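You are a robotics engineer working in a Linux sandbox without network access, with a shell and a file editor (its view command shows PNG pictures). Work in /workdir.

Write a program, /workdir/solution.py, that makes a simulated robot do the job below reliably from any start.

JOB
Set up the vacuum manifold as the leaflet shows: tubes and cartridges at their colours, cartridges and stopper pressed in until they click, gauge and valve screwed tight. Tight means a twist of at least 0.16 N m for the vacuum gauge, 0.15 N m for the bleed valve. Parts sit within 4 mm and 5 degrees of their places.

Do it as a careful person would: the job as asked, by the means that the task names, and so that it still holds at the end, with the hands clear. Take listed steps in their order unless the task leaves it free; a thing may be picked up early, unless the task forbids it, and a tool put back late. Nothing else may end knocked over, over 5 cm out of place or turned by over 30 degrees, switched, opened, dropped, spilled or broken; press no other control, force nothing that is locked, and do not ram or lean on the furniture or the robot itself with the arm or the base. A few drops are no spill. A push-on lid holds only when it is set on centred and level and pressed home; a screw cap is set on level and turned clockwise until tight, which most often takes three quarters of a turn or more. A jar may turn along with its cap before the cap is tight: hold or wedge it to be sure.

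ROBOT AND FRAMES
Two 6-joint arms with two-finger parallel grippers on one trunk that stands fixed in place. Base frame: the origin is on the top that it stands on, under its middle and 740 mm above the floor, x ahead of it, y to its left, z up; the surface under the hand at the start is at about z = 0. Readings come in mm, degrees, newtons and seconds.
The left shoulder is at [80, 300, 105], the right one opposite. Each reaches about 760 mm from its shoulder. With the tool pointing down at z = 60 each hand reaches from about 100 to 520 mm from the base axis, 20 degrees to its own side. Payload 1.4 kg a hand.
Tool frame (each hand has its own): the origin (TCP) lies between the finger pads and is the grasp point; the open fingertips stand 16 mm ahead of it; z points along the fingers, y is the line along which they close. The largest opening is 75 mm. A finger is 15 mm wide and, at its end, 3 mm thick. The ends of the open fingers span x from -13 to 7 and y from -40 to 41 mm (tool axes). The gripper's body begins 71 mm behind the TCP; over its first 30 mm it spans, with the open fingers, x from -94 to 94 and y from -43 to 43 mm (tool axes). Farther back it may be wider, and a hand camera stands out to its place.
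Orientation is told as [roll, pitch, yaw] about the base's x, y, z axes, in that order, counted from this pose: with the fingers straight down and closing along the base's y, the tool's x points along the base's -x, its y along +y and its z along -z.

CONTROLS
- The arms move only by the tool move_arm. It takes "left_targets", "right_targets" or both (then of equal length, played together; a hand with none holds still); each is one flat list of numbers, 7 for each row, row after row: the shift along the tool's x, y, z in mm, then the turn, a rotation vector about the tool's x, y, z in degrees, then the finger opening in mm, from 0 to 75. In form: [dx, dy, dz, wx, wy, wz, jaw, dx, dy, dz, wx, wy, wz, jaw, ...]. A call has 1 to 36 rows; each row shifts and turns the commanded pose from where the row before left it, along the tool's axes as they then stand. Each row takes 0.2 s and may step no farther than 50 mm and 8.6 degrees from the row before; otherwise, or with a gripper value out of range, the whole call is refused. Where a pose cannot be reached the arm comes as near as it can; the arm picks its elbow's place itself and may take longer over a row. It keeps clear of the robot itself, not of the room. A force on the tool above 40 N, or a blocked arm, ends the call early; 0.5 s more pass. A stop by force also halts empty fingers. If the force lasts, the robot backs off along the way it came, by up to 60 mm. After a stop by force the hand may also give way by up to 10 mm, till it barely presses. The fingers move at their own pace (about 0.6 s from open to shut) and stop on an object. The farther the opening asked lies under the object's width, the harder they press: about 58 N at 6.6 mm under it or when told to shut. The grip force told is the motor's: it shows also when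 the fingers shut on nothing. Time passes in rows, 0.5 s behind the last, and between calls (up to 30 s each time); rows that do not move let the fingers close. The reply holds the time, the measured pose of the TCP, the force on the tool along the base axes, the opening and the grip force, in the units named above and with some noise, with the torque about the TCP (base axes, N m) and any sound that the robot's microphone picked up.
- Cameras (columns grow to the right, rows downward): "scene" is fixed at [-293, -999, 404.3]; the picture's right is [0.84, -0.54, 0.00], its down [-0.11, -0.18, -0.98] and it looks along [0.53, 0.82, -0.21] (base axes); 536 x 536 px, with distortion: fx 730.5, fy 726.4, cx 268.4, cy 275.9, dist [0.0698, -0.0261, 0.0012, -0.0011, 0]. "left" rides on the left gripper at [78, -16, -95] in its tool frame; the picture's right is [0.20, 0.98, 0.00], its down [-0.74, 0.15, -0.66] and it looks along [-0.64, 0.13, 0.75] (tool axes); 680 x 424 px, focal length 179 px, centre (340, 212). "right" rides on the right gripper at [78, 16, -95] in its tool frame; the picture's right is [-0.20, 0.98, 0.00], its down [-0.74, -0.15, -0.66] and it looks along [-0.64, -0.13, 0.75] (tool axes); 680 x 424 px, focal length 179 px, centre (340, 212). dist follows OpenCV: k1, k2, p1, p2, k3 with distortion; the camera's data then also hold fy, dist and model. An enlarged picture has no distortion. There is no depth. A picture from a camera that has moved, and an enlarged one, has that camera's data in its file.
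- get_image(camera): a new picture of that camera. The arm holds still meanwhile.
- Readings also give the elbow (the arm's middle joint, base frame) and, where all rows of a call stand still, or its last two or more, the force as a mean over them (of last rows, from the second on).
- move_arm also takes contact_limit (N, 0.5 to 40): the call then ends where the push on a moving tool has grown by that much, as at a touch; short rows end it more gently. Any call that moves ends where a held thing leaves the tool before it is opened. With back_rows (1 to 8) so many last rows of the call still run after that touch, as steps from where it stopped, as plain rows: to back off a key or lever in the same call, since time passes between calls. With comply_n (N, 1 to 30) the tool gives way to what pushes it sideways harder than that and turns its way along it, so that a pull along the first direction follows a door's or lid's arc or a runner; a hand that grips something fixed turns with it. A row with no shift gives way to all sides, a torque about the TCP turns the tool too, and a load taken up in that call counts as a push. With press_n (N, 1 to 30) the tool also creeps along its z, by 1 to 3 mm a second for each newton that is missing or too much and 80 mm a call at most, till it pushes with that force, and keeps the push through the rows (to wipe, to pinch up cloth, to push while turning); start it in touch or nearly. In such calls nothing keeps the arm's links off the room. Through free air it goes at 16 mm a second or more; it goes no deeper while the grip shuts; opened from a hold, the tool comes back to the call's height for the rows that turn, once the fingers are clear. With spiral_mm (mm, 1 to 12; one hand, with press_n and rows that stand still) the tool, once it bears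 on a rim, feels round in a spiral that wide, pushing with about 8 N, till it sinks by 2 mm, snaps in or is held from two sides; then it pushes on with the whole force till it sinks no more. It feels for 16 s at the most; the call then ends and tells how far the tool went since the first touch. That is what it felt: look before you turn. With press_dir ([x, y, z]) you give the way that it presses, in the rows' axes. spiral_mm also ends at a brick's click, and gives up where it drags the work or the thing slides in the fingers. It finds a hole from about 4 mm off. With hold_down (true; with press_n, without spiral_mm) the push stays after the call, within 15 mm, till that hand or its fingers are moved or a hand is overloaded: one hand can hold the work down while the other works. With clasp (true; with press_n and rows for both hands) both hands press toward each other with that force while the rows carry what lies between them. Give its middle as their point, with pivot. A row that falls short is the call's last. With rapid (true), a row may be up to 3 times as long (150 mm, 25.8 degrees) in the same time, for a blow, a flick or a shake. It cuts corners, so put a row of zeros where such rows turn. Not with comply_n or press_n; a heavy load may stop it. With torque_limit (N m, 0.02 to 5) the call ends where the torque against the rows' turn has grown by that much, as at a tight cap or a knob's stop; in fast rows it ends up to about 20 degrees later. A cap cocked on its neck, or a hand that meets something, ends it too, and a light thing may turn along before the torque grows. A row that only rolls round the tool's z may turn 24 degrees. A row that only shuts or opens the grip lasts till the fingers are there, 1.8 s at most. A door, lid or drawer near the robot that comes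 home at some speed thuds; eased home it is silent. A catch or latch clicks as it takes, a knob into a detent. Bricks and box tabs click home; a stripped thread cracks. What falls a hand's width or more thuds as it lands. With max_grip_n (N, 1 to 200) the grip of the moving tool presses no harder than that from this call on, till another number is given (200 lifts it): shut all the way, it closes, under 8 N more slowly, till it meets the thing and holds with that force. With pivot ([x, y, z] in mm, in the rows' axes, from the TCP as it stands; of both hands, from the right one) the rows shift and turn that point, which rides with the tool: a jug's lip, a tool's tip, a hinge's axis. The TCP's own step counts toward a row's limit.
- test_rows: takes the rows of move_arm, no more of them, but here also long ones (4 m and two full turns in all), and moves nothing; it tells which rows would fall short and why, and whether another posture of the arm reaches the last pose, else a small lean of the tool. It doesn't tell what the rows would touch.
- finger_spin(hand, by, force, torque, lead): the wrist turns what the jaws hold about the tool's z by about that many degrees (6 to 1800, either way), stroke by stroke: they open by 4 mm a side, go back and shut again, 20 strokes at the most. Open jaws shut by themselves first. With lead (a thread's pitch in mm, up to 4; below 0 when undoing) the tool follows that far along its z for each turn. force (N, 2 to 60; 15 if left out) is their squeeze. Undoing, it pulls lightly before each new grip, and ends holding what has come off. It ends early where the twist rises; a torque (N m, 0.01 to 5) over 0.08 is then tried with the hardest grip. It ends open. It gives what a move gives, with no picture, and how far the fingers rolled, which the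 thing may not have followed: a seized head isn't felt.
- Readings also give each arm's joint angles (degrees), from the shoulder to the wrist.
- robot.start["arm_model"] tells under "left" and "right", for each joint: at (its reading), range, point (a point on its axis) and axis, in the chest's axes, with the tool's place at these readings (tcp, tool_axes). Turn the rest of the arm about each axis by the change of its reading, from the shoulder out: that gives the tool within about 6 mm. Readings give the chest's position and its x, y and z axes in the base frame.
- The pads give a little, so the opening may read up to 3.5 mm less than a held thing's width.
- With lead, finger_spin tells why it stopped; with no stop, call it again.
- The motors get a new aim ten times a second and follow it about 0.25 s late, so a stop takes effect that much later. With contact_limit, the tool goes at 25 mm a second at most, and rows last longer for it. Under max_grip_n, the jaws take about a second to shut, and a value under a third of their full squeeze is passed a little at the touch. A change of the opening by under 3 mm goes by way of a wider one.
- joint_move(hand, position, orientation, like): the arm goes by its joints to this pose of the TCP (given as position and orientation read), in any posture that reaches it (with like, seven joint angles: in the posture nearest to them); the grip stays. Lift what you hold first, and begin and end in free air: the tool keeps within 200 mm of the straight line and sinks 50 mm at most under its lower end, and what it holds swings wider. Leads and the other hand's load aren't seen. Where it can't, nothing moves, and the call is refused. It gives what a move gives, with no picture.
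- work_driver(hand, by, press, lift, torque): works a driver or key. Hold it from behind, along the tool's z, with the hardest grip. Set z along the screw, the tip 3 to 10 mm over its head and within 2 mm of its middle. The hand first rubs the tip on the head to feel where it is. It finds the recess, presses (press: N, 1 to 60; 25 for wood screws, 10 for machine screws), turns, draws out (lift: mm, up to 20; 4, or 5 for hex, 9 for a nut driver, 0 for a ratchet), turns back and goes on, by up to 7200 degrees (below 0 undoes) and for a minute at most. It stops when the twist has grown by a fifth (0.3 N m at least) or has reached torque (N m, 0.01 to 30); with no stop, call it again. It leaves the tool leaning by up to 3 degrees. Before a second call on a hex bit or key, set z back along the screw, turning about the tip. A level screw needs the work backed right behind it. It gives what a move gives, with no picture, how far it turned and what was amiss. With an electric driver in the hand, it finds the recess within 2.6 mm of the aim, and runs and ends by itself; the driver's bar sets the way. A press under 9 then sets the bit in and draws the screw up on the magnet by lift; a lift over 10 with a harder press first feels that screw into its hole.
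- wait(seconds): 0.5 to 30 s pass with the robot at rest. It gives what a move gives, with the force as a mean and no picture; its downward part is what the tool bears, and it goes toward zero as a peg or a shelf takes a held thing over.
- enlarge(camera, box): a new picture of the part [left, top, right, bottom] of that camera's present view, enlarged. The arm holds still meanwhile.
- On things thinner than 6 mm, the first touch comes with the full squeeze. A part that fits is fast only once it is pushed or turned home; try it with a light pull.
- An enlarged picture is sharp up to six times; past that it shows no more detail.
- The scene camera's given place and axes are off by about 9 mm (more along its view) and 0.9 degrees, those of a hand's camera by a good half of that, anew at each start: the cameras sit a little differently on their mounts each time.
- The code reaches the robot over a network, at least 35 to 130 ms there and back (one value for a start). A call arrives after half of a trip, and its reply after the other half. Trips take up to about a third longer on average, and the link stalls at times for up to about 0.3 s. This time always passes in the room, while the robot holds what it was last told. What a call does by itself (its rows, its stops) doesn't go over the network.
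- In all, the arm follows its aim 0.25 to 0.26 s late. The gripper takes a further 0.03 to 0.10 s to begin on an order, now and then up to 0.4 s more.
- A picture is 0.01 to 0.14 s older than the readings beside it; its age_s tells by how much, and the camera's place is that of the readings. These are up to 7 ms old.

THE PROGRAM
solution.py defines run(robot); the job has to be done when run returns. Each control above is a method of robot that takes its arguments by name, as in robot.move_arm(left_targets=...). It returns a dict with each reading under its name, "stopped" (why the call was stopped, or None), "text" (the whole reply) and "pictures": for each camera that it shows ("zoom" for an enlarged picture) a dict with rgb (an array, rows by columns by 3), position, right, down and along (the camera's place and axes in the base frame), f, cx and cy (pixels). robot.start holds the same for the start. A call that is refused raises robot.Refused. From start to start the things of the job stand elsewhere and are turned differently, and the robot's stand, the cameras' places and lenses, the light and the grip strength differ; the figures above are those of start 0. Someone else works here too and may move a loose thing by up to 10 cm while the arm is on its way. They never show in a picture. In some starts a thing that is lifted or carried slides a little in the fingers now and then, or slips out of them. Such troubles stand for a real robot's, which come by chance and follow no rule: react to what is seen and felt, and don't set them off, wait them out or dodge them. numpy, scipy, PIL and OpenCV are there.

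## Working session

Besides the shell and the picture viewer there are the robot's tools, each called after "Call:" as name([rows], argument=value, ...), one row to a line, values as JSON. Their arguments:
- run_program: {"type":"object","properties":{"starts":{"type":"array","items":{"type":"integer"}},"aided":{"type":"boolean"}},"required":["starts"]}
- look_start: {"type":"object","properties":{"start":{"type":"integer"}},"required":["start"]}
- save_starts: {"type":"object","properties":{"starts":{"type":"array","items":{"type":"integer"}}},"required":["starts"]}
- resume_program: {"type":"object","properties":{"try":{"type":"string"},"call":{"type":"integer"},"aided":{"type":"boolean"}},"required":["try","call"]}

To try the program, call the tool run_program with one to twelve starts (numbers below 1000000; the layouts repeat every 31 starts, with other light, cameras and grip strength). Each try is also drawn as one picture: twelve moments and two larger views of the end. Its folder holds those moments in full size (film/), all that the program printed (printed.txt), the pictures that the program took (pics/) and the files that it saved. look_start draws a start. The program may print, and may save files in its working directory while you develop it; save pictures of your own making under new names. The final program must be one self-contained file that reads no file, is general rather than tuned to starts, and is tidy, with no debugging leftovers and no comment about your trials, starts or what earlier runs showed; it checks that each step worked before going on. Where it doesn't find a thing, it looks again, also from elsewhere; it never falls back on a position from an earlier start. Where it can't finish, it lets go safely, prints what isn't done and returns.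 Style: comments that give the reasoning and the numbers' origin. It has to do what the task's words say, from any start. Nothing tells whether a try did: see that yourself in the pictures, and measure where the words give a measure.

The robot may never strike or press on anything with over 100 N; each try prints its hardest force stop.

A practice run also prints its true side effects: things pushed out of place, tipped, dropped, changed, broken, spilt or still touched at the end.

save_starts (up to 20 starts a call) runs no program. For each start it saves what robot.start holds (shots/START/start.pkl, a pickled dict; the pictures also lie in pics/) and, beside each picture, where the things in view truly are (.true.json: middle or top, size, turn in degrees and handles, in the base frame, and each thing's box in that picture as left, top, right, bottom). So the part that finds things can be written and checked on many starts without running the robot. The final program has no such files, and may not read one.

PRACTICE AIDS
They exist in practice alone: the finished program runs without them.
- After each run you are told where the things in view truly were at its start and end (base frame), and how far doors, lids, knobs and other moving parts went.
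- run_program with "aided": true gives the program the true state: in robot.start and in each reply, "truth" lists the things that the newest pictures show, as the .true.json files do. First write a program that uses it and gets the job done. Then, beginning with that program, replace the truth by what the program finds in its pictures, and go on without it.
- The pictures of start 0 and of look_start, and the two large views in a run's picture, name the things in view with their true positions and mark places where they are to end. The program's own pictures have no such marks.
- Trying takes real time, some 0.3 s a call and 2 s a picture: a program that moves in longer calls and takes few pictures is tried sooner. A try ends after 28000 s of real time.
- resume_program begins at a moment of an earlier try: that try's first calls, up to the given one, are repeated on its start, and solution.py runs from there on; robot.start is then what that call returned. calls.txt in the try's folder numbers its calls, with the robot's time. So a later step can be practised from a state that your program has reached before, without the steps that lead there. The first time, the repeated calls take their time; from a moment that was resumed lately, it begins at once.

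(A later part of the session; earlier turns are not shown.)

```bash
cd /workdir; sed -n 268,620p src/g_find.py
```

```text
                                  & (norm(points - shot.cam[:3, 3], axis=1) < 2.4 * (shot.cam[2, 3] - TANK_TOP)))
            seen = seen[~shot.sample(shot.robot | silhouette(shot, known, 3), uv[seen])]
            maps, (u, v) = shot.edge_maps("rgb", 1, 0.022), np.rint(uv[seen]).astype(int).T
            for k, axis in enumerate((X, Y)):
                along = shot.project(points[seen] + axis) - uv[seen]
                direction = np.rint(np.arctan2(-along[:, 0], along[:, 1]) * 8 / np.pi).astype(int) % 8
                total[k, seen] += maps[direction, v, u]
            views[seen] += 1
            shot.cache.clear()
        evidence = (total / (views + 1)).reshape((2,) + grid.shape[:2]).astype("f")
        # The table shows through the tank.
        floor = self.room.floor[tuple(np.rint((grid[..., :2] - GRID[0, 0]) / CELL).astype(int).T)].T
        floor = cv2.blur(floor.astype("f"), (80, 32)) > 0.6
        guesses = []
        for yaw in range(-114, -65, 2):
            score = 0
            for k, (a, b) in enumerate((((111, 0, 0), (0, 40, 0)), ((0, 51, 0), (100, 0, 0)))):
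                for s in (1, -1):
                    spots = put(turn(Z, yaw), s * vec(*a) + np.linspace(-1, 1, 30)[:, None] * b)
                    kernel = np.zeros((101, 101), "f")
                    np.add.at(kernel, tuple((np.rint(spots[:, :2] / step).astype(int) + 50).T), 1 / 30)
                    score = score + np.sqrt(np.maximum(cv2.filter2D(evidence[k], -1, kernel,
                                                                    borderType=cv2.BORDER_CONSTANT), 0))
            guesses.append(((score * floor).max(), upright(*points[(score * floor).argmax(), :2], 0, yaw)))
        return [pose for _, pose in sorted(guesses, key=lambda g: -g[0])]

    def find_tank(self):
        model, tried = LANDMARKS["tank"], []
        for guess in self.tank_guesses(self.overview):
            if len(tried) == 3 or any(distance(guess, other)[0] < 15 for other in tried):
                continue
            tried.append(guess)
            arm, shots = min(self.arms, key=lambda a: abs(guess[1, 3] - arm_base(a.side)[1])), []
            for _ in range(3):
                with contextlib.suppress(Trouble):
                    self.look_at(arm, put(guess, np.vstack(model.points)[::16]), 300, [s.cam[:3, 3] for s in shots])
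                    shots.append(self.screen(arm.zoom(bounds(model, guess), 10)))
                    self.spot_landmarks(arm, [])
            if len(shots) < 2:
                continue
            self.recalibrate(shots)
            fit = refine(model, shots, guess, guess, sigmas(6, 6, 0.5, 0.1, 0.1, 3), reaches=(12, 9, 6, 4, 3, 2, 2))
            fits = [fit_landmark(model, shot, fit.pose, 0) for shot in shots]
            for shot, single in zip(shots, fits):  #dbg
                self.show("tank", model, shot, single)  #dbg
            if np.median([f.good for f in fits]) > 0.65:
                tank = Thing("tank", model, fit.pose)
                self.room.things.append(tank)
                self.register(tank, 0.0)
                for shot, single in zip(shots, fits):
                    self.calibration.add(shot, tank.landmark, single)
                self.recalibrate()
                return

    # Looking around

    def look_at(self, arm, points, reach, avoid=(), along=-Z):
        """Takes the camera to about reach mm from the points, with them in view, away from earlier places."""
        middle = points.mean(0)
        r = arm.random.uniform(-1, 1, (6, 4000))
        rays = unit(np.c_[r[0], r[1], -0.45 - 0.6 * abs(r[2])])
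        aims = unit(np.c_[1.0 * r[3], -0.68 + 0.33 * r[4], np.ones(4000)])  # above the fingers in the picture
        spins = Rotation.from_rotvec(rays * np.pi * r[5, :, None]) * Rotation.from_rotvec(
            unit(np.cross(aims, rays)) * np.radians(angle_between(aims, rays))[:, None])
        ranges = reach * arm.random.uniform(0.8, 2.2, 4000)
        cameras = frame(spins.as_matrix(), middle - rays * ranges[:, None])
        q = inverse(arm.side, cameras @ inv(arm.eye))
        score = -ranges / reach - angle_between(rays, along) / 35 - norm((q - arm.q) * JOINT_REACH, axis=1) / 2000
        for place in avoid:
            score += np.minimum(angle_between(place - middle, -rays), 35) / 25
        tools, order = cameras @ inv(arm.eye), np.flatnonzero(margin(q) > 6)
        order = order[arm.lowest(tools[order], arm.width, arm.load) > OVERHEAD + 12]
        order = order[np.argsort(-score[order])][:150]
        if len(order):
            order = order[arm.clearance(tools[order], arm.width, arm.load) > ROOMY + 5]
        screens = [hull(put(inv(arm.eye), piece)) for piece in hand_pieces(arm.width)]
        solids = [planes @ inv(t.pose) for t in self.room.things if t.landmark is not None for planes in t.model.solids]
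        for k in order[:40]:
            local = put(inv(cameras[k]), points)
            seen = (abs(local[:, :2]) < local[:, 2:] * (1.8, 1.12)).all(1) & ~hidden(local, np.zeros(3), screens, -3.0)
            score[k] += 5 * (seen & ~hidden(points, cameras[k, :3, 3], solids, 2.0)).mean()
        for k in sorted(order[:40], key=lambda k: -score[k])[:3]:
            try:
                return arm.travel(q[k])
            except Trouble:
                continue
        raise Trouble("no place to look from")

    def scan(self, arm):
        """Takes a wide picture for the map, and enlarged ones of where it shows the table. Returns these."""
        wide = arm.picture()
        wide.robot = arm.robot_mask(wide)
        bare = wide.mask("table") & ~wide.robot
        shots = [arm.picture(box) for box in TILES if bare[box[1]:box[3], box[0]:box[2]].mean() > 0.06]
        for shot in shots:
            shot.robot = arm.robot_mask(shot)
        self.spot_landmarks(arm, [wide] + shots)
        self.overview = self.overview[:13] + (self.overview[13:] + [wide])[-10:]
        for shot in [wide] + shots:
            shot.cache.clear()
        return shots

    def survey(self):
        """Looks over the table from the lookouts. Returns the enlarged pictures."""
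        tiles = []
        for number in range(max(map(len, LOOKOUTS.values()))):
            for arm in self.arms:
                for q in np.array(LOOKOUTS[arm.side][number:number + 1], float):
                    if arm.clearance(forward(arm.side, q[None]), 0)[0] > ROOMY:
                        with contextlib.suppress(Trouble):
                            arm.jaw = 0.0
                            arm.travel(q)
                            tiles += self.scan(arm)
            if number >= 1 and self.calibration.sightings:
                self.recalibrate(self.overview + tiles)
                self.room.chart(self.overview)
        return tiles

    def sweep(self):
        """Looks down on one part of the table after the other, from new sides. Returns the enlarged pictures."""
        tiles = []
        beside_trunk = [(y, 60) for y in (-470, -120, 120, 470)]
        for y, x in [*itertools.product((600, 350, 100, -150, -400), (200, 450)), *beside_trunk]:
            arm, points = self.nearest_arm(vec(x, y, 0)), (x, y, 0) + corners((-110, -110, 0), (110, 110, 1))
            if self.room.open_at(vec(x, y, 0)) or abs(y) < 500:
                with contextlib.suppress(Trouble):
                    arm.jaw = 0.0
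                    self.look_at(arm, points, 300, [s.cam[:3, 3] for s in self.overview[13:]][-2:])
                    tiles += self.scan(arm)
        return tiles

    # Small things

    def missing(self):
        return [key for key, (_, count) in PARTS.items() if len(self.room.of_kind(*key)) < count]

    def holes(self, kind):
        """Where parts of a kind can stand before they are used: (fixture, pose, depth)."""
        stand, block = self.room.one("stand"), self.room.one("block")
        if kind in ("tube", "cartridge"):
            return [(stand, stand.pose @ slide(x, 24 if kind == "tube" else -24, STAND_FLOOR), STAND_TOP - STAND_FLOOR)
                    for x in STAND_HOLES] if stand else []
        if block is None:
            return []
        if kind in POCKETS:
            return [(block, block.pose @ slide(*POCKETS[kind], BLOCK_TOP - 10), 10.0)]
        return [(block, block.pose @ slide(x, y, BLOCK_TOP - 19), 19.0) for (x, y, _), _ in block.model.marks]

    def sockets(self, kind, colour):
        """Where a part belongs: (fixture, pose, depth)."""
        fixture = self.room.one("rack" if kind == "tube" else "lid")
        if fixture is None:
            return []
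        x = PORTS[COLOURS.index(colour)] if colour else None
        if kind == "tube":
            holes = [((x, PORT_Y, RACK_FLOOR), TANK_TOP - IN_TANK["rack"] - RACK_FLOOR - 8)]
        elif kind in THREADS:
            holes = [((*THREADS[kind], LID_TOP - 10), 10.0)]
        elif kind == "cartridge":
            holes = [((x, PORT_Y, LID_TOP - 19 + SOCKET), 8.0)]
        else:
            holes = [((x, PORT_Y, LID_TOP - 19), 19.0) for x in (PORTS[5:] if kind == "stopper" else PORTS[:5])]
        return [(fixture, fixture.pose @ slide(*tip), depth) for tip, depth in holes]

    def tops(self):
        """The flat tops that a part could lie on, from the highest down: (thing, height)."""
        return sorted(((t, t.pose[2, 3] + top) for kind, top in TOPS.items() for t in self.room.of_kind(kind)),
                      key=lambda pair: -pair[1])

    def support(self, point):
        """Height of what lies under a point."""
        return next((top for thing, top in self.tops()
                     if (abs(put(inv(thing.pose), point))[:2] < thing.model.bulk[0][1][:2]).all()), 0.0)

    def landing(self, shot, uv, height):
        """Where a pixel's sight line is so high above what lies under it."""
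        for _, top in self.tops():
            if self.support(shot.on_plane(uv, top + height)) == top:
                return shot.on_plane(uv, top + height)
        return shot.on_plane(uv, height)

    def dark_spots(self):
        """What could be taken for a black part on a fixture: the lid's and the rack's handles, the stand's wide holes."""
        handles = [put(t.pose, p) for t, _ in self.tops() for p in t.model.pieces if p[:, 2].min() > TOPS[t.kind] - 1]
        return handles + [put(pose, corners((-9, -9, depth), (9, 9, depth + 1)))
                          for _, pose, depth in self.holes("tube") + self.holes("cartridge")]

    def seeds(self, shots, raised):
        """Patches like those of the missing parts that no known thing explains: [paint, place, views].

        A fixture's top is white and its sides can be black: these paints count only beside it or, if raised, on its top.
        """
        patches = [PARTS[key][0].patches[raised] for key in self.missing()]
        known = [put(t.pose, p) for t in self.room.things if t.kind not in LANDMARKS for p in t.model.pieces]
        known += [put(t.pose, corners((x - 13, y - 7, z), (x + 13, y + 7, z + 1))) for t in self.room.things
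                  if t.kind in ("lid", "rack") for (x, y, z), _ in t.model.marks] + self.dark_spots() * raised
        fixtures = [put(t.pose, p) for t, _ in self.tops() for p in t.model.pieces]
        faces = [put(t.pose, corners((*-half, TOPS[t.kind]), (*half, TOPS[t.kind] + 20)))
                 for t, _ in self.tops() for half in [t.model.bulk[0][1][:2]]]
        seeds = []
        for shot in shots:
            robot = ndimage.minimum_filter(shot.robot, int(shot.f / 15))  # without its margin: a part may lie close by
            explained, grey = robot | silhouette(shot, known, 3), silhouette(shot, fixtures, 2)
            ground = cv2.blur((shot.mask("table") | grey).astype("f"), (int(shot.f / 6),) * 2)
            for paint in {patch[0] for patch in patches}:
                without = explained | ~silhouette(shot, faces, 0) if raised else grey & (paint in ("black", "white"))
                for uv, area in zip(*shot.blobs(paint, 8, without)):
                    place = self.landing(shot, uv, 16 if raised else 10)
                    local = put(inv(shot.cam), place)
                    size = area * (local[2] / shot.f) ** 2 * local[2] / norm(local)
                    if (any(p == paint and 0.3 < size / usual < 2 for p, _, usual in patches)
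                            and not shot.sample(explained, uv) and shot.sample(ground, uv) > 0.35
                            and norm(local) < 2.2 * shot.cam[2, 3] and self.room.open_at(place)):
                        same = [s for s in seeds if s[0] == paint and norm(s[1] - place) < 17]
                        if same:
                            same[0][1] += (place - same[0][1]) / (same[0][2] + 1)
                            same[0][2] += 1
                        else:
                            seeds.append([paint, place, 1])
            shot.cache.clear()
        return sorted(seeds, key=lambda s: -s[2])

    def patches(self, shot, model, place, reach):
        """The two largest patches of a part's paint that show near a place: (patch, pixel)."""
        patch = model.patches[int(self.support(place) > 0)]
        uv, area = shot.blobs(patch[0], shot.f ** 2 / 54000)
        gaps = norm(shot.on_plane(uv, place[2]) - place, axis=1)
        return [(patch, uv[k]) for k in np.argsort(-area) if gaps[k] < reach][:2]

    def plausible(self, thing):
        """Whether a new thing is clear of the known ones."""
        return thing.middle[2] > self.support(thing.middle) and all(
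            norm(t.middle - thing.middle) > 10 for t in self.room.things)

    def identify(self, shot, key, place=None):
        """Seeks a part in a picture: standing in a hole, or lying near the place. Returns it and its fit, or None."""
        model, found = PARTS[key][0], []
        for fixture, pose, depth in self.holes(key[0]) + [s for s in self.sockets(*key) if s[0].done]:
            if (self.room.vacant(pose) and shot.sees(put(pose, [(0, 0, model.length * 0.7)]), 10)[0]
                    and paint_score(model, shot, pose) > 0.3):
                found.append((fit_part(model, shot, [pose], 4, seated=True), fixture, depth))
        for patch, uv in self.patches(shot, model, place, 30) if place is not None else ():
            guesses = np.concatenate([spun(patch, rest, lambda z: self.landing(shot, uv, z), 30) for rest in model.rests])
            guesses = guesses[np.argsort(-paint_score(model, shot, guesses))[:60 if key[0] == "gauge" else 14]]
            found.append((fit_part(model, shot, guesses, 9, loose=2), None, 0.0))
        for fit, fixture, depth in sorted(found, key=lambda f: -f[0].good - 0.5 * f[0].paint)[:2]:
            self.show(f"{key}", model, shot, fit)  #dbg
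            thing = Thing(key[0], model, fit.pose, key[1])
            thing.seat, thing.depth = fixture, depth
            if (convincing(fit, fixture is not None and key[1] is not None) and self.plausible(thing)
                    and (key[0] != "stopper" or fixture is not None or stands_out(model, shot, fit))):
                return thing, fit
        return None

    def identify_propped(self, shots, key, place):
        """Seeks a part in any attitude: it may lean on something, or lie on top of it. That takes two pictures."""
        model, fits = PARTS[key][0], []
        skin, bulk = shell(model), [b for t, _ in self.tops() for b in t.bulk()]
        tilts = turn(Y, np.arange(0, 181, 15))
        rests = slide(np.outer(-put(tilts, skin)[..., 2].min(1), Z)) @ tilts
        for first, second in (shots, shots[::-1]):
            guesses = []
            heights = {0.0, *(top for _, top in self.tops())}
            for (patch, uv), top in itertools.product(self.patches(first, model, place, 45), heights):
                poses = np.concatenate([spun(patch, rest, lambda z: first.on_plane(uv, top + z), 24) for rest in rests])
                points = put(poses, skin[::3])
                gaps = bulk_distance(points.reshape(-1, 3), np.zeros(points[..., 0].size), bulk)
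                gaps = gaps.reshape(len(poses), -1).min(1)
                guesses += list(poses[(gaps > -7) & ((gaps < 4) | (top == 0))])
            if guesses:
                scores = sum(paint_score(model, shot, np.array(guesses)) for shot in shots)
                guesses = [guesses[k] for k in np.argsort(-scores)[:40]]
            tries = sorted((shifted(model, first, g, 9 * scale_at(first, g), 3) for g in guesses), key=lambda t: -t[0])
            tries = [(score + more, pose) for score, pose in tries[:16]
                     for more, pose in [ranged(model, first, second, pose)]]
            for _, pose in sorted(tries, key=lambda t: -t[0])[:4]:
                fit = refine(model, shots, pose, pose, sigmas(5, 5, 5, 10, 10, 10), rest_axes(model, pose),
                             (10, 8, 6, 4, 3, 2, 2))
                fit.paint = np.mean([paint_score(model, shot, fit.pose) for shot in shots])
                fits.append(fit)
        for fit in sorted(fits, key=lambda f: -f.good - 0.5 * f.paint)[:1]:
            # The two camera places disagree by a millimetre or so: each picture has its own say on the outline.
            fit.good = np.mean([refine(model, [shot], fit.pose, fit.pose, sigmas(1, 1, 1, 1.5, 1.5, 1.5),
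                                       rest_axes(model, fit.pose), (4, 3, 2, 2)).good for shot in shots])
            for shot in shots: self.show(f"propped {key}", model, shot, fit)  #dbg
            thing = Thing(key[0], model, fit.pose, key[1])
            if fit.count * (fit.good - 0.5) > 60 and convincing(fit) and self.plausible(thing):
                return thing, fit
        return None

    def nearest_arm(self, place):
        return min([a for a in self.arms if a.held is None] or self.arms, key=lambda a: norm(place - arm_base(a.side)))

    def close_up(self, points, before, along, fixture=None):
        """An enlarged picture of the points, taken along about that line and from another side than before; or None."""
        arm = self.nearest_arm(points.mean(0))
        ray = points.mean(0) - (arm.tool @ arm.eye)[:3, 3]
        if before or self.in_view(arm, points) < 1 or norm(ray) > 340 or angle_between(ray, along) > 30:
            try:
                self.look_at(arm, points, 220, before, along)
            except Trouble:
                return None
        if fixture is not None:  # measured from the same posture, its holes are where they show
            self.check_large(arm, fixture, 12)
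        before.append((arm.tool @ arm.eye)[:3, 3])
        return self.screen(arm.zoom(points, 5))

    def search_holes(self, fixture, place, keys, spread, views):
        """Looks for the missing parts among keys in a fixture's holes. Their bands show from the front, not from above."""
        points, before = place + corners((-spread, -spread, 0), (spread, spread, 15)), []
        for _ in range(views):
            shot = self.close_up(points, before, unit(X - Z), fixture) if set(keys) & set(self.missing()) else None
            for key in keys if shot else ():
                shot.pale = 0.55 if fixture.seat else 1.0
                found = self.identify(shot, key) if key in self.missing() else None
                self.room.things += found[:1] if found else ()

    def search_place(self, place, keys, views):
        """Looks for one of the parts among keys that lies at a place. Next to a large thing it may not lie flat."""
        points, before, shots, best = place + corners((-60, -60, 0), (60, 60, 15)), [], [], []
        cramped = bulk_distance(place[None], np.zeros(1), [b for t in self.room.things if t.kind in LANDMARKS
                                                           for b in t.bulk()], 100)[0] < 35
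        for _ in range(max(views, 2 * cramped)):
            shots += filter(None, [self.close_up(points, before, -Z)])
            for key in keys if shots else ():
                best += filter(None, [self.identify(shots[-1], key, place)])
                if len(shots) > 1 and not any(fit.good > 0.8 for _, fit in best):
                    best += filter(None, [self.identify_propped(shots[-2:], key, place)])
                if any(fit.good > 0.8 for _, fit in best):
                    break
            if any(fit.good > 0.8 or not cramped or len(shots) > 1 for _, fit in best):
                break
        self.room.things += [thing for thing, _ in sorted(best, key=lambda pair: (0.5 - pair[1].good) * pair[1].count)[:1]]

    def follow_seeds(self, shots, views, raised=False):
        """Looks closely at each patch that could be a missing part."""
        for paint, place, _ in self.seeds(shots, raised):
            keys = [key for key in self.missing() if PARTS[key][0].patches[raised][0] == paint]
            taken = bulk_distance(place[None], np.zeros(1), [b for t in self.room.things if t.kind not in LANDMARKS
                                                             for b in t.bulk()])[0] < 4
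            if keys and not taken and min(norm(place - arm_base(a.side)) for a in self.arms) < 740:
                say("seed", paint, place.round())  #dbg
                self.search_place(place, keys[::-1], views)

    def search_tops(self, views):
        """Looks down on one fixture after the other, for a part that has fallen onto it."""
        for fixture, _ in self.tops():
            points, before = bounds(fixture.model, fixture.pose), []
            for _ in range(views):
                shot = self.close_up(points, before, -Z, fixture) if self.missing() else None
                if shot:
                    shot.robot = self.arms[shot.side < 0].robot_mask(shot)
                    self.follow_seeds([shot], views, raised=True)
```

```bash
cd /workdir; sed -n 1,330p src/j_job.py
```

```text
# ---------------------------------------------------------------------------------------------
# The job

STEPS = (("rack",), ("tube",), ("lid",), ("gauge", "valve"), ("stopcock", "stopper"), ("cartridge",))
PATIENCE = 20  # how often one thing may be taken up
# Squeeze (N) for the thin-walled parts; all else takes the full one.
SQUEEZE = {"tube": 35, "cartridge": 40}
# The pads slip at a twist of about squeeze times radius: with these, at 0.45 N m, so no thread is overloaded.
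SCREW_SQUEEZE = {"valve": 37, "gauge": 24}
TIGHT = 0.27  # N m: the 0.16 that the job asks for, and 0.11 for the joints' friction in the reading
# Where a tip is tried, from where its hole shows: toward the camera, which is the less certain way, and across.
AIMS = [(0, 0), (0, 0), (1, 0), (-1, 0), (0, 0.8), (0, -0.8), (2, 0), (-2, 0)]
SLACK = 3.3  # degrees by which a lever may be askew: the job's 5, less twice the error of a picture
CLICKING = ("stopper", "cartridge")
# Heights (mm) and forces (N) with which they are pressed in. A cartridge rubs from the start and clicks at about 5 N.
PRESSES = [(4, 2), (1, 3), (-1, 4.5), (-1, 6.5), (-1, 9), (-1, 12), (-1, 15)]


class Job:
    def __init__(self, robot):
        self.room, self.calibration = Room(), Calibration()
        self.arms = [Arm(robot, name, self.room, self.calibration) for name in ("left", "right")]
        self.arms[0].other, self.arms[1].other = self.arms[1], self.arms[0]
        self.finder = Finder(self.arms, self.room, self.calibration)
        self.goes, self.presses, self.twists, self.narrow = (collections.Counter() for _ in range(4))

    def prepare(self):
        """Draws the arms in, measures the cameras on their mounts and finds everything."""
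        for arm in self.arms:
            arm.jaw = 75.0
            arm.travel(PARK)
            for change in (0, 25, -25):
                if change:
                    arm.travel(PARK + (0, 0, 0, -12, change, change))
                if arm.find_fingers():
                    break
        self.finder.find_all()
        for arm in self.arms:
            arm.choose_aside()

    # Where things belong

    def goals(self, thing):
        if thing.kind in ("rack", "lid"):  # the tank stands across the robot's view, its -y to the front
            tank, z = self.room.one("tank"), IN_TANK[thing.kind]
            return [Place(tank.pose @ slide(0, 0, z), tank, max(TANK_TOP - z, LID_LIP), final=True)]
        # Where the fingers cannot go down into the tank, a tube slides the last bit through the rack.
        return [Place(slide(0, 0, up) @ pose, seat, depth - up, ANY_SPIN, up / 6, True)
                for seat, pose, depth in self.finder.sockets(thing.kind, thing.colour) if self.room.vacant(pose, thing)
                for up in ((1.5, 8, 16, 26) if thing.kind == "tube" else (0,))]

    def socket(self, thing):
        """The goal in which a part already stands, if any."""
        if thing.seat is not None and thing.seat.kind in ("rack", "lid"):
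            return next((p for p in self.goals(thing) if norm(thing.pose[:3, 3] - p.pose[:3, 3]) < 8), None)
        return None

    def stopovers(self, thing):
        holes = [] if thing.kind in LANDMARKS else self.finder.holes(thing.kind)
        return stopovers(thing, self.room, holes, self.arms[0].random)

    def plan(self, thing):
        """The next carry of a thing: (arm, grip, tool pose, place). A lying cartridge always takes two."""
        socket, best = self.socket(thing), None
        for tries, enough in ((0, 12), (1, 22), (4, 0)):
            option = plan(self.arms, thing, [socket] if socket else self.goals(thing), lambda: self.stopovers(thing), tries)
            best = option if best is None or option[0] < best[0] else best
            if best[0] < enough + 7 * (thing.kind == "cartridge") or thing.seat is not None or thing.kind in LANDMARKS:
                break
        if best[1] is None:
            thing.tried.append((0, GRIPS[thing.kind][0]))  # other things first: they may be in the way
            if len(thing.tried) > 2 and thing.kind not in LANDMARKS and not socket:  # it may have been mistaken
                raise Lost(thing, "cannot be taken where it seems to be", dropped=True)
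            raise Trouble(f"no grip takes the {thing.name}")
        return best[1:]

    def askew(self, stopcock):
        """By how much a standing stopcock has to be turned for its lever to face the labels."""
        return wrap(heading(stopcock.seat.pose[:3, 0]) - heading(stopcock.pose[:3, 0]))

    # Taking and leaving

    def pick(self, arm, thing, grip, tool):
        """Takes hold of a thing."""
        arm.other.stand_aside()
        thing.tried.append((arm.side, grip))
        arm.jaw = grip.opening
        arm.travel(tool @ slide(-STANDOFF * grip.way))
        before, fresh, thing.fresh = thing.middle, thing.fresh, False
        if not self.finder.check(arm, thing) and not fresh:
            raise Lost(thing, "does not show at its place")
        if norm(thing.middle - before) > 9:
            raise Trouble(f"the {thing.name} has moved")
        tools = resting(thing, thing.pose).poses() @ grip.tool
        tool = tools[distance(tools, tool)[1].argmin()]
        flipped = thing.kind == "stopcock" and (tool @ grip.pose)[:3, 1] @ thing.pose[:3, 1] < 0
        pose = tool @ grip.pose @ turn(Z, 180 * flipped)
        tool = slide(0, 0, max(0, 1.0 - arm.lowest(tool, grip.opening))) @ tool
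        arm.creep([tool @ slide(-back * grip.way) for back in (30, 20, 12, 6)])
        miss = arm.step(tool)
        if miss[2] > 2 and arm.lowest(tool, grip.opening) < 6:  # the table is a little higher than it seemed
            tool, pose = slide(0, 0, miss[2] + 0.5) @ np.array([tool, pose])
            miss = arm.step(tool)
        for _ in range(2):
            if norm(miss) > 2.5:
                arm.make_up(tool)
                miss = arm.step(tool)
        if norm(miss) > 3.5:
            raise Trouble(f"something holds the {arm.name} hand back")
        # The pads centre the thing and turn it into line; along them it stays as the hand has met it.
        offset = log6(slide(-grip.point) @ inv(arm.tool) @ tool @ slide(grip.point)) * (1, 0, 1, 0, 1, 0)
        arm.jaws(0, max_grip_n=SQUEEZE.get(thing.kind, 200 if grip.width else 30))
        say("   closed", arm.width, "of", grip.width, "grip", arm.squeeze)  #dbg
        narrow = thing.kind == "stopcock" and grip.lying and 9 < arm.width < 15
        self.narrow[thing] += narrow
        if narrow and self.narrow[thing] > 1:  # the pads meet its body each time: it is balanced on its barrel's bare end
            rise = self.finder.support(thing.middle) + 11 - put(pose, 30 * Z)[2]
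            pose = slide(0, 0, rise) @ pose @ turn(Z, 90 * np.sign(pose[2, 0]))
        elif not (grip.width - 4.5 < arm.width < grip.width + 2 if grip.width else arm.width > 2.5):
            arm.jaws(grip.opening)
            raise Lost(thing, "was missed by the fingers")
        arm.held, arm.choice, arm.closed = thing, grip, min(arm.width, grip.width + 5)
        arm.grip = slide(grip.point) @ exp6(offset) @ slide(-grip.point) @ inv(tool) @ pose
        arm.grips, thing.pose = [arm.grip], arm.tool @ arm.grip

    def lift(self, arm):
        thing = arm.held
        start, touched = arm.tool, self.finder.touched(thing)
        depth, thing.seat, thing.depth, thing.landmark = thing.depth, None, 0.0, None
        arm.line(slide(0, 0, depth + LIFT) @ start, 10.0)
        for fixture in touched:
            if self.finder.came_along(arm, fixture):
                arm.line(start, 10.0)
                self.unwedge(arm, fixture)
                raise Lost(thing, f"was wedged on the {fixture.kind}", dropped=True)
        self.finder.check_grip(arm)

    def unwedge(self, arm, fixture):
        """Frees a lying part that clings to a fixture's edge: the fingertips press its head end down off it."""
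        thing, start = arm.held, arm.tool
        axes = rest_axes(thing.model, thing.pose)
        spot = put(axes, (0.4 * thing.model.length, -np.sign(put(inv(axes), fixture.pose[:3, 3])[1]), 7))
        arm.held = None
        arm.jaws(arm.choice.opening)
        arm.line(slide(0, 0, 25) @ start)
        arm.jaws(7)  # so far apart, the two tips sit on a round part without sliding off
        rolls = axes @ turn(X, np.arange(-30, 31, 3)) @ inv(axes) @ start
        level = rolls[abs(rolls[:, 2, 1]).argmin()]
        tool = slide(spot - put(level, (1, 0, 16))) @ level
        arm.line(slide(0, 0, 20) @ tool)
        arm.creep([slide(0, 0, height) @ tool for height in (14, 9, 5, 2)])
        for depth in (8, 16, 23, 29):  # the soft joints make about a newton of each mm
            if depth - arm.step(slide(0, 0, -depth) @ tool)[2] > 17 or arm.force[2] > 27:
                break
        arm.line(slide(0, 0, 25) @ tool)

    def bring(self, arm, place):
        """Takes the held thing to above a place. Returns the pose that it is to have there."""
        thing = arm.held
        costs = rate(arm, thing, place, [arm.choice.at(arm.grip)])[0]
        if not np.isfinite(costs.min()):
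            costs = rate(arm, thing, place, [arm.choice])[0]
        if thing.kind == "stopcock" and place.final:  # spares some turning afterwards
            costs += 1.5 * (place.spins != 0) + abs(wrap(place.spins)) / 60
        pose, seat = place.poses()[costs.argmin()], place.seat
        arm.travel(slide(0, 0, place.depth + LIFT) @ pose @ inv(arm.grip))
        self.finder.check_grip(arm)
        if seat is not None and seat.kind != "tank":
            relative = inv(seat.pose) @ pose
            self.finder.check_large(arm, seat, 6)
            pose = seat.pose @ relative
        return pose

    def leave(self, arm, thing, place, pose):
        """Lets go, draws the fingers back and makes sure that the thing stands or lies as it should."""
        arm.held = None
        arm.jaws(arm.choice.opening)
        arm.line(arm.tool @ slide(-STANDOFF * arm.choice.way))
        thing.seat, thing.depth, thing.tried = place.seat, place.depth, []
        if thing.kind in LANDMARKS:
            thing.pose = levelled(thing.pose, pose[2, 3])
        elif thing.kind == "tube" and place.final:
            thing.pose = self.goals(thing)[0].pose @ slide(0, 0, -1.5)
        elif place.seat is not None:
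            thing.pose = pose
        # What stays at its depth without a click through two full pressings had clicked before.
        thing.done = place.final and thing.kind != "stopcock" and (
            thing.kind not in CLICKING or arm.clicked or self.presses[thing.name] > 1)
        if place.seat is not None and place.seat.kind == "tank":
            return self.check_seating(arm, thing, pose)
        if not self.finder.check(arm, thing):
            raise Lost(thing, "does not show where it was left")
        say("   left", thing.name, thing.pose[:3, 3] - pose[:3, 3])  #dbg

    def check_seating(self, arm, thing, pose):
        """The rack or the lid is in if no corner is more than 3.5 mm too high: on the rim it would be 6 or more."""
        fit = self.finder.check_large(arm, thing)
        if not fit:
            raise Lost(thing, "does not show where it was left")
        offsets = put(inv(pose) @ fit.pose, corners((-100, -45, 0), (100, 45, 0)))
        say("   seating", offsets.mean(0), offsets[::2, 2])  #dbg
        thing.done = abs(offsets[:, 2]).max() < 3.5 and norm(offsets.mean(0)[:2]) < 6
        if thing.done:  # what follows needs both arms to be exact here
            self.finder.acquaint([thing], 560)
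        elif offsets[:, 2].min() < -3.5:
            thing.seat, thing.depth = None, 0.0
            raise Lost(self.room.one("tank"), "is not around the " + thing.name)

    # Putting in

    def lay(self, arm, pose):
        """Sets the held thing down on the table."""
        arm.creep([slide(0, 0, height) @ pose @ inv(arm.grip) for height in (10, 6)])
        for height in (3, 0.3):
            if arm.step(slide(0, 0, height) @ pose @ inv(arm.grip))[2] > 2:
                break

    def sink(self, arm, pose, top, bottom):
        """Lowers the held thing from one height above its pose to another. Returns whether nothing stopped it."""
        heights = [top - 4, top - 9] + list(np.arange(top - 16, bottom, -16))
        for height in [h for h in heights if h > bottom + 1] + [bottom]:
            lag = arm.step(slide(0, 0, height) @ pose @ inv(arm.grip))[2]
            if lag > 4.5: DEV["contact"](self, arm, pose)  #dbg
            if lag > 4.5 and not self.wiggle(arm, pose, height + lag):
                DEV["contact"](self, arm, pose)  #dbg
                return False
        return True

    def wiggle(self, arm, pose, height):
        """Circles and twists a thing that has caught on a rim, bearing lightly on it. Returns whether it went in."""
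        phase = np.linspace(0, 4 * np.pi, 21)
        radius = (4 if arm.held.kind == "tube" else 2.5) * np.sin(phase / 4)
        twist = np.sin(1.5 * phase) * (1 if arm.held.kind in LANDMARKS else 7)
        poses = slide(np.c_[radius * np.cos(phase), radius * np.sin(phase), 0 * phase + height - 1]) @ pose @ turn(Z, twist)
        arm.send(arm.braced(poses @ inv(arm.grip), 2.5))
        say("   wiggled", arm.held.pose[:3, 3] - pose[:3, 3] - height * Z)  #dbg
        return arm.held.pose[2, 3] - pose[2, 3] < height - 2.2

    def press_home(self, arm, pose):
        """Pushes ever harder, and no further than to the click. Returns whether the tip is in its socket.

        Once it is, it must not be drawn out again: a cartridge would take the stopcock along.
        """
        thing, above = arm.held, 0.0
        for height, force in PRESSES[thing.kind == "stopper":]:
            if arm.clicked:
                break
            above = height + arm.push(slide(0, 0, height) @ pose @ inv(arm.grip), force)[2]
            if not arm.clicked and (above < -5 or above > 5 and force >= 9):  # beside the socket, or on its rim
                return False
        self.presses[thing.name] += above < 1.5
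        print(f"the {thing.name} has", "clicked" if arm.clicked else "not clicked")
        arm.step(slide(0, 0, max(above, 0) * (not arm.clicked)) @ pose @ inv(arm.grip))
        return True

    def insert(self, arm, place, pose):
        """Puts the held part into a hole. Returns its pose there.

        A picture tells well where the tip is across the sight line, and poorly where along it. So the tip
        comes down along that line: then it meets the hole whatever its distance from the camera.
        """
        thing, kind = arm.held, arm.held.kind
        mouth = place.seat.pose[2, 3] + RACK_TOP - pose[2, 3] if place.seat.kind == "rack" else place.depth
        sight = (arm.tool @ arm.eye)[:3, 3] - thing.pose[:3, 3]
        toward = unit(sight * (1, 1, 0))
        slope = toward * min(norm(sight[:2]) / max(sight[2], 1), 0.6) * (kind != "tube") + Z
        catch = 2.8 if kind == "tube" else 1.4  # from so far off, a tip slides in by its own round end or chamfer
        clicks = place.final and kind in CLICKING
        bottom = 3 if clicks else 1.5 if place.final and kind in THREADS else 0  # a thread begins 3 mm up
        arm.clicked = False

        def tool_at(height, aim):
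            return slide(mouth * Z + height * slope) @ aim @ inv(arm.grip)

        seen = pose
        for k, (along, across) in enumerate(AIMS):
            if k or mouth < place.depth:
                arm.line(slide(0, 0, mouth + 17) @ seen @ inv(arm.grip), 10.0)
            arm.creep([tool_at(height, seen) for height in (12, 7.5)])
            seen = self.finder.take_aim(arm, place.seat, pose)
            aim = slide(catch * (along * toward + across * np.cross(Z, toward))) @ seen
            miss = arm.creep([tool_at(height, aim) for height in (4.5, 2)])
            if norm(miss[:2]) > 0.8 * catch:
                arm.creep([tool_at(1.3, aim)])
            arm.step(tool_at(-1, aim))
            if (kind == "cartridge" and clicks or self.sink(arm, aim, mouth, bottom)) and (
                    not clicks or self.press_home(arm, aim)):
                return seen
            say("   BLOCKED")  #dbg
        arm.line(slide(0, 0, place.depth + LIFT) @ pose @ inv(arm.grip), 10.0)
        raise Trouble(f"the {thing.name} does not go into its hole")

    def ease_in(self, arm, place, pose):
        """Brings the rack or the lid into the tank's mouth, which leaves it only a millimetre or two.

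        Its near corner dips in first, well inside; then it is drawn against both walls and levelled.
        """
        signs = np.sign(put(inv(pose), arm_base(arm.side))[:2])
        corner = np.r_[signs * (100, 41), 0]

        def tool_at(inward, depth, lean):
            tilt = turn(X, -signs[1] * 5 * lean, corner) @ turn(Y, signs[0] * 2 * lean, corner)
            return pose @ slide(*(-signs * inward), place.depth - depth) @ tilt @ inv(arm.grip)

        for inward in (5, 8, 3):
            arm.creep([tool_at(inward, depth, 1) for depth in (-10, -6, -2)])
            for args in ((inward, 3.5, 1), (-5, 3.5, 1), (-5, 4, 0.5), (-4, 4.5, 0)):
                arm.step(tool_at(*args))
            if arm.held.kind == "lid":
                if arm.step(tool_at(0, place.depth + 2, 0))[2] < 4:
                    return
            elif arm.step(tool_at(-2, 11, 0))[2] < 4.5 and self.sink(arm, pose, place.depth - 11, 0):
                return
            say("   BLOCKED")  #dbg
            arm.line(tool_at(0, -LIFT, 0), 10.0)
            self.finder.check_grip(arm)
        raise Lost(place.seat, f"does not take the {arm.held.name}")

    # Turning

    def screw(self, arm, pose):
        """Turns the held gauge or valve clockwise, stroke by stroke, until it is tight.

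        Within the arms' reach the fingers can hardly ever point straight down at the lid, so the wrist's
        own roll is of no use: the whole hand swings round the thread.
        """
        thing, bias = arm.held, arm.bias
        _, last, first = arcs(arm, thing, pose, [arm.choice.at(arm.grip)])[0]
        first, last, turned, start = max(first, 0), min(last, 0), 0, 0
        say("   arc", first, last)  #dbg
```

```bash
cd /workdir; sed -n 330,560p src/j_job.py; sed -n 415,480p runs/046_start26/say.txt
```

```text
        say("   arc", first, last)  #dbg
        if first - last < 25:
            raise Trouble(f"there is no room to turn the {thing.name}")
        while turned < 2200:  # twice the thread's three turns
            arm.held, arm.jaw, arm.bias = thing, 0.0, bias
            # The fingers take hold 2 mm up, and so bear on the thread with some 3 N; more if it does not take.
            height = 0 if turned < 1300 else -3
            stopped = arm.swing(pose, last, height, torque_limit=0.24, max_grip_n=SCREW_SQUEEZE[thing.kind])["stopped"]
            turned, start = turned + max(start - arm.spin(pose), 30), first
            say("   stroke", round(turned), "Tz", arm.torque[2], "F", arm.force, thing.pose[:3, 3] - pose[:3, 3], arm.width, arm.squeeze)  #dbg
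            tight = False
            if stopped and arm.spin(pose) > last + 8:  # a stop takes the load off: the twist is built up again
                arm.swing(pose, max(last, arm.spin(pose) - 15), height, still=3)
                tight = arm.torque[2] > TIGHT
                say("   confirm Tz", arm.torque[2])  #dbg
            if tight:
                print(f"the {thing.name} is tight at {arm.torque[2]:.2f} N m")
            arm.held, arm.jaw = None, min(75.0, arm.choice.opening + 5)
            arm.swing(pose, 0 if tight else first, 2)
            if tight:
                return
            if turned < 250:  # not yet held by its thread, it must not be pushed askew
                arm.creep([slide(0, 0, 2) @ pose @ turn(Z, first) @ inv(arm.grip)] * 2)
        thing.pose, thing.seat, thing.depth = pose, self.room.one("lid"), 10.0
        raise Lost(thing, "does not get tight")

    def twist_grip(self, stopcock):
        """How best to turn a standing stopcock: (arm, grip, least and greatest angle)."""
        wanted = self.askew(stopcock)
        options = [(cost + abs(wanted - np.clip(wanted, least, most)) / 12 + 2 * ((arm.side, grip) in stopcock.tried),
                    arm, grip, least, most) for arm in self.arms
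                   for grip, (cost, least, most) in zip(TWIST_GRIPS, arcs(arm, stopcock, stopcock.pose, TWIST_GRIPS))]
        best = min(options, key=lambda option: option[0])
        say("twist", round(wanted), best[1].name, best[2].slant, best[2].width, *best[3:], round(best[0], 1))  #dbg
        if not np.isfinite(best[0]):
            raise Trouble("no grip turns the stopcock")
        return best[1:]

    def face_front(self, stopcock):
        """Turns a stopcock as far toward the front as one stroke goes: by its cartridge, if that covers it."""
        thing = next((t for t in self.room.of_kind("cartridge")
                      if t.done and norm(t.pose[:2, 3] - stopcock.pose[:2, 3]) < 8), stopcock)
        if thing is stopcock:
            arm, grip, least, most = self.twist_grip(stopcock)
            tool = thing.pose @ grip.tool
        else:
            (arm, grip, tool, _), least, most = self.plan(thing), -10, 10
            self.twists[stopcock] += 1
        place = self.socket(thing)
        self.pick(arm, thing, grip, tool)
        pose = levelled(thing.pose, thing.pose[2, 3])
        angle = np.clip(self.askew(stopcock), least - 3, most + 3)
        arm.swing(pose, angle, 0)
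        if abs(angle - arm.spin(pose)) > 0.8:
            arm.swing(pose, 2 * angle - arm.spin(pose), 0)
        arm.clicked, angle = thing.done, arm.spin(pose)
        self.leave(arm, thing, place, pose @ turn(Z, angle))
        if thing is not stopcock:
            stopcock.pose = stopcock.pose @ turn(Z, angle)
            if not self.finder.look_again(stopcock):
                raise Lost(stopcock, "does not show under its cartridge")

    # The whole

    def deliver(self, arm, place):
        """Takes the held thing to a place and leaves it there."""
        thing, pose = arm.held, self.bring(arm, place)
        if place.seat is None:
            self.lay(arm, pose)
        elif place.seat.kind == "tank":
            self.ease_in(arm, place, pose)
        else:
            pose = self.insert(arm, place, pose)
        if place.final and thing.kind in THREADS:
            self.screw(arm, pose)
        self.leave(arm, thing, place, pose)

    def advance(self, thing):
        """Takes a thing one step nearer to being done."""
        socket = self.socket(thing)
        if socket and thing.kind in ("tube", "stopcock"):
            thing.done = thing.kind == "tube" or abs(self.askew(thing)) < 2.2 or self.twists[thing] > 2
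            say("   askew", round(self.askew(thing), 1))  #dbg
            return thing.done or self.face_front(thing)
        arm, grip, tool, place = self.plan(thing)
        self.pick(arm, thing, grip, tool)
        if socket and place.final:  # it only has to be made fast
            pose = socket.pose @ turn(Z, arm.spin(socket.pose))
            if thing.kind in THREADS:
                self.screw(arm, pose)
            else:
                arm.clicked = False
                if not self.press_home(arm, pose):
                    arm.line(arm.tool)
            return self.leave(arm, thing, place, pose)
        if self.narrow[thing] > 1 and not place.final:  # it may be held a quarter turn from what was planned
            place.pose = place.pose @ turn(Z, heading((inv(grip.pose) @ arm.grip)[:3, 0]))
        self.lift(arm)
        self.deliver(arm, place)

    def put_down(self, arm):
        """Leaves the held thing at the handiest free place."""
        thing, grip = arm.held, arm.choice.at(arm.grip)
        if thing.seat is not None:  # it has not been lifted
            return self.leave(arm, thing, Place(thing.pose, thing.seat, thing.depth), thing.pose)
        if arm.clearance(arm.tool[None], arm.width, arm.load)[0] < 8:
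            arm.line(slide(0, 0, 25) @ arm.tool, 10.0)
        places = sorted(self.stopovers(thing), key=lambda place: rate(arm, thing, place, [grip], False).min())
        for place in places[:40]:
            if np.isfinite(rate(arm, thing, place, [grip]).min()):
                tried = thing.tried
                self.deliver(arm, place)
                thing.tried = tried
                return
        self.let_down(arm, [place for place in places if place.seat is None])

    def let_down(self, arm, places, count=1500):
        """The last resort: holds the thing in any attitude, as low over the bare table as can be, and lets go."""
        thing, r = arm.held, arm.random.uniform(-1, 1, (3, count))
        middle = put(arm.grip, put(inv(thing.pose), thing.middle))
        tools = turn(Z, 180 * r[0]) @ turn(X, 30 * r[1]) @ turn(Y, 75 * r[2]) @ TOOL_DOWN
        spots = np.array([place.pose[:3, 3] for place in places] or [thing.middle])
        tools[:, :3, 3] = arm.random.choice(spots, count) - tools[:, :3, :3] @ middle
        tools[:, 2, 3] += 4 - arm.lowest(tools, arm.choice.opening, arm.load)
        tools = tools[margin(inverse(arm.side, stages(tools, 0)[:3])).min(0) > 3]
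        tools = tools[np.argsort(put(tools, middle)[:, 2])][:100]
        for tool in tools[arm.clearance(tools, arm.choice.opening, arm.load) > 6][:1] if len(tools) else ():
            arm.travel(slide(0, 0, LIFT) @ tool)
            arm.line(tool)
            return self.leave(arm, thing, Place(thing.pose), thing.pose)
        raise Trouble(f"there is no place to put the {thing.name} down")

    def recover(self, trouble):
        """Frees the hands and finds again what was lost."""
        for _ in range(4):
            say("TROUBLE", trouble)  #dbg
            print("trying anew:", trouble)
            try:
                for arm in self.arms:
                    if arm.crowded:
                        arm.other.choose_aside()
                        arm.other.stand_aside()
                    if arm.held is not None:
                        self.put_down(arm)
                    else:
                        arm.retreat()
                if isinstance(trouble, Lost):
                    self.finder.refind(trouble.thing, trouble.dropped)
                return
            except Trouble as further:
                trouble = further if isinstance(further, Lost) or not isinstance(trouble, Lost) else trouble
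        raise trouble

    def complete(self, kinds, searches=1):
        """Does one step of the leaflet: first what is begun, then what stands upright, last what gave trouble."""
        while True:
            things = [t for t in self.room.things if t.kind in kinds and not t.done]
            if not things:
                break
            thing = min(things, key=lambda t: (not self.socket(t), len(t.tried), t.seat is None))
            self.goes[thing.name] += 1 / (5 if thing.kind == "stopcock" else 1)
            if self.goes[thing.name] > PATIENCE:
                raise Trouble(f"the {thing.name} does not get into its place")
            DEV["cap"](self)  #dbg
            try:
                self.advance(thing)
            except Trouble as trouble:
                if DEV["skip"](self, thing, trouble): continue  #dbg
                self.recover(trouble)
            DEV["mark"](self, thing)  #dbg
        if any(kind in kinds for kind, _ in self.finder.missing()):
            if not searches:
                raise Trouble("a part was not found")
            self.finder.find_all()  # what hid it may be gone by now
            self.complete(kinds, searches - 1)

    def review(self, kinds, slack):
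        """Looks at the parts on the lid once more: a neighbour may have been bumped. A lever may be askew by slack."""
        lid = self.room.one("lid")
        arm = self.finder.nearest_arm(lid.middle)
        with contextlib.suppress(Trouble):
            arm.other.stand_aside()
            self.finder.look_at(arm, put(lid.pose, corners((-100, -30, LID_TOP), (100, 30, 110))), 240, along=unit(X - Z))
        for thing in [t for t in self.room.things if t.seat is lid and t.kind in kinds]:
            if not self.finder.check(arm, thing):
                self.recover(Lost(thing, "does not show at its place"))
            elif thing.kind == "stopcock" and abs(self.askew(thing)) > slack and self.finder.look_again(thing):
                thing.done = abs(self.askew(thing)) <= slack
            say("REVIEW", thing.name, put(inv(lid.pose), thing.pose[:3, 3]), angle_between(thing.pose[:3, 2], Z).round(1), round(self.askew(thing), 1) if thing.kind == "stopcock" and thing.seat else "")  #dbg

    def undone(self):
        """Names of all that is not done."""
        return ([t.name for t in self.room.things if not t.done and any(t.kind in kinds for kinds in STEPS)]
                + [" ".join(filter(None, key[::-1])) + " (not found)" for key in self.finder.missing()]
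                + [kind + " (not found)" for kind in ("tank", "rack", "lid") if self.room.one(kind) is None])

    def assemble(self):
        if not all(map(self.room.one, ("tank", "rack", "lid"))):
            raise Trouble("the manifold was not found")
        for _ in range(3):
            for kinds in STEPS:
                if "cartridge" in kinds:  # under them the levers are hard to get at
                    self.review(("stopcock",), SLACK - 0.5)
                    self.complete(("stopcock",))
                self.complete(kinds)
            self.review(sum(STEPS[3:], ()), SLACK)
            if not self.undone():
                return

    def withdraw(self):
        """Leaves both hands empty and away from the work."""
        for arm in self.arms:
            try:
                if arm.held is not None:
                    self.put_down(arm)
                arm.retreat()
                arm.travel(arm.aside)
            except Trouble as trouble:
                print("while withdrawing:", trouble)


def run(robot):
    job = Job(robot)
    try:
        job.prepare()
        job.assemble()
    except (Trouble, robot.Refused) as trouble:
        print("stopped:", trouble)
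    job.withdraw()
    print("not done: " + ", ".join(job.undone()) if job.undone() else "the manifold is set up")
[448]    residual 3.3
[449]   fit 170 valve g0.87 n148 p1.00 [338.9 125.9 122.1]
[449]    moved by [-0.3 -0.1 -0.4] tilt 0.3
[449]    left valve [-0.6 -0.2 -0.3]
[449] CHECKPOINT c449
[449] plan gauge 41.1 hops 3 right slant 0 w 0 26.0 first 3.0
[449] plan gauge 17.4 hops 3 left slant 0 w 0 26.0 first 3.1
[451]   fit 171 gauge g0.76 n274 p0.17 [ 62.1 -47.9  50.8]
[451]    moved by [-0.4 -1.6 -1.5] tilt 0.4
[452]       step [ 0.1 -0.9 -1.5]
[453]       step [-1.1 -0.1  0.1]
[454]       step [-2.2  0.6  0.2]
[455]       step [-0.7 -0.2  1.4]
[456]       step [ 1.6 -0.6  0.3]
[457]    closed 13.0 of 0 grip 28.4
[459]    [672s l ] F [-0.5  0.1  1.3] T [0.03, 0.09, -0.02] e [ -87.4 -424.   -41.9] [  47.3 -108.2 -126.4] w 0.0 head pan, tilt: [19.6, 55.2] | stopped in row 10 (left hand): the held thing left the tool; the commanded pose is now the measured one
[460]    felt 0.0 of 5 grip 43.6
[460] TROUBLE the gauge slipped out of the fingers
[463]   fit 172 ('gauge', None) g0.56 n362 p0.08 [203.8  67.   43.4]
[463]   fit 172 ('gauge', None) g0.48 n216 p0.00 [246.5  64.2  19.1]
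[465]   fit 172 propped ('gauge', None) g0.40 n155 p0.00 [250.   50.9 -23.7]
[465]   fit 173 propped ('gauge', None) g0.40 n155 p0.00 [250.   50.9 -23.7]
[468]   fit 175 ('gauge', None) g0.32 n280 p0.07 [197.6  74.6  20.6]
[468]   fit 175 ('gauge', None) g0.28 n267 p0.11 [247.8  66.6  21.1]
[470]   fit 176 ('gauge', None) g0.22 n300 p0.45 [165.7  30.   28.8]
[470]   fit 176 ('gauge', None) g0.08 n226 p0.47 [245.1 -39.5  14.7]
[470]   fit 175 propped ('gauge', None) g0.32 n345 p0.43 [255.7  46.1 -19.2]
[470]   fit 176 propped ('gauge', None) g0.32 n345 p0.43 [255.7  46.1 -19.2]
[488]   fit 190 lid g0.86 n384 p0.00 [316.6 201.1 115.3]
[489]   fit 191 rack g0.73 n391 p0.00 [317.2 200.5   7.6]
[490]   fit 192 tank g0.98 n120 p0.00 [327.3 202.5  10. ]
[501]   fit 201 lid g0.97 n417 p0.00 [316.5 201.3 114.9]
[502]   fit 202 rack g0.77 n277 p0.00 [318.5 200.2   7.4]
[503]   fit 203 stand g0.96 n488 p0.00 [419.2 -83.1   1.6]
[504]   fit 204 tank g1.00 n145 p0.00 [316.1 201.6   0.7]
[510]   fit 209 lid g1.00 n355 p0.00 [317.2 202.7 114.5]
[511]   fit 210 rack g1.00 n15 p0.00 [308.  203.8   7.4]
[512]   fit 211 tank g1.00 n64 p0.00 [317.2 215.8  -0.5]
[517]   fit 215 lid g0.95 n533 p0.00 [317.5 202.6 115.5]
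[518]   fit 216 rack g0.74 n262 p0.00 [319.2 202.2   8.3]
[519]   fit 217 block g1.00 n287 p0.00 [221.  -84.    1.1]
[520]   fit 218 tank g0.98 n125 p0.00 [318.  225.   -7.1]
[527]   fit 223 stand g0.97 n471 p0.00 [421.8 -84.4   2. ]
[528]   fit 224 block g0.96 n435 p0.00 [220.  -86.1   1.7]
[534]   fit 229 block g0.90 n386 p0.00 [218.7 -83.6   1.7]
[550]   fit 242 stand g0.83 n457 p0.00 [425.2 -84.7   1.5]
[551]   fit 243 block g0.86 n462 p0.00 [223.  -87.1   0.4]
[557]   fit 247 block g0.92 n324 p0.00 [219.3 -83.7  -0.2]
[564]   fit 252 block g0.87 n359 p0.00 [221.1 -84.5   0.9]
[564]    residual 2.1
[565] seed black [128. -15.  10.]
[567]   fit 254 ('gauge', None) g0.73 n368 p1.00 [125.7 -12.8  51.8]
[567] CHECKPOINT c567
[567] TROUBLE no grip takes the gauge
[567] CHECKPOINT c567
[567] TROUBLE no grip takes the gauge
[567] CHECKPOINT c567
[567] TROUBLE the gauge cannot be taken where it seems to be
[568]   fit 255 ('gauge', None) g0.74 n368 p1.00 [125.6 -12.9  51.7]
[568] CHECKPOINT c568
[568] TROUBLE no grip takes the gauge
[568] CHECKPOINT c568
[568] TROUBLE no grip takes the gauge
[568] CHECKPOINT c568
[568] TROUBLE the gauge cannot be taken where it seems to be
[569]   fit 256 ('gauge', None) g0.75 n368 p1.00 [125.6 -12.8  51.7]
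```

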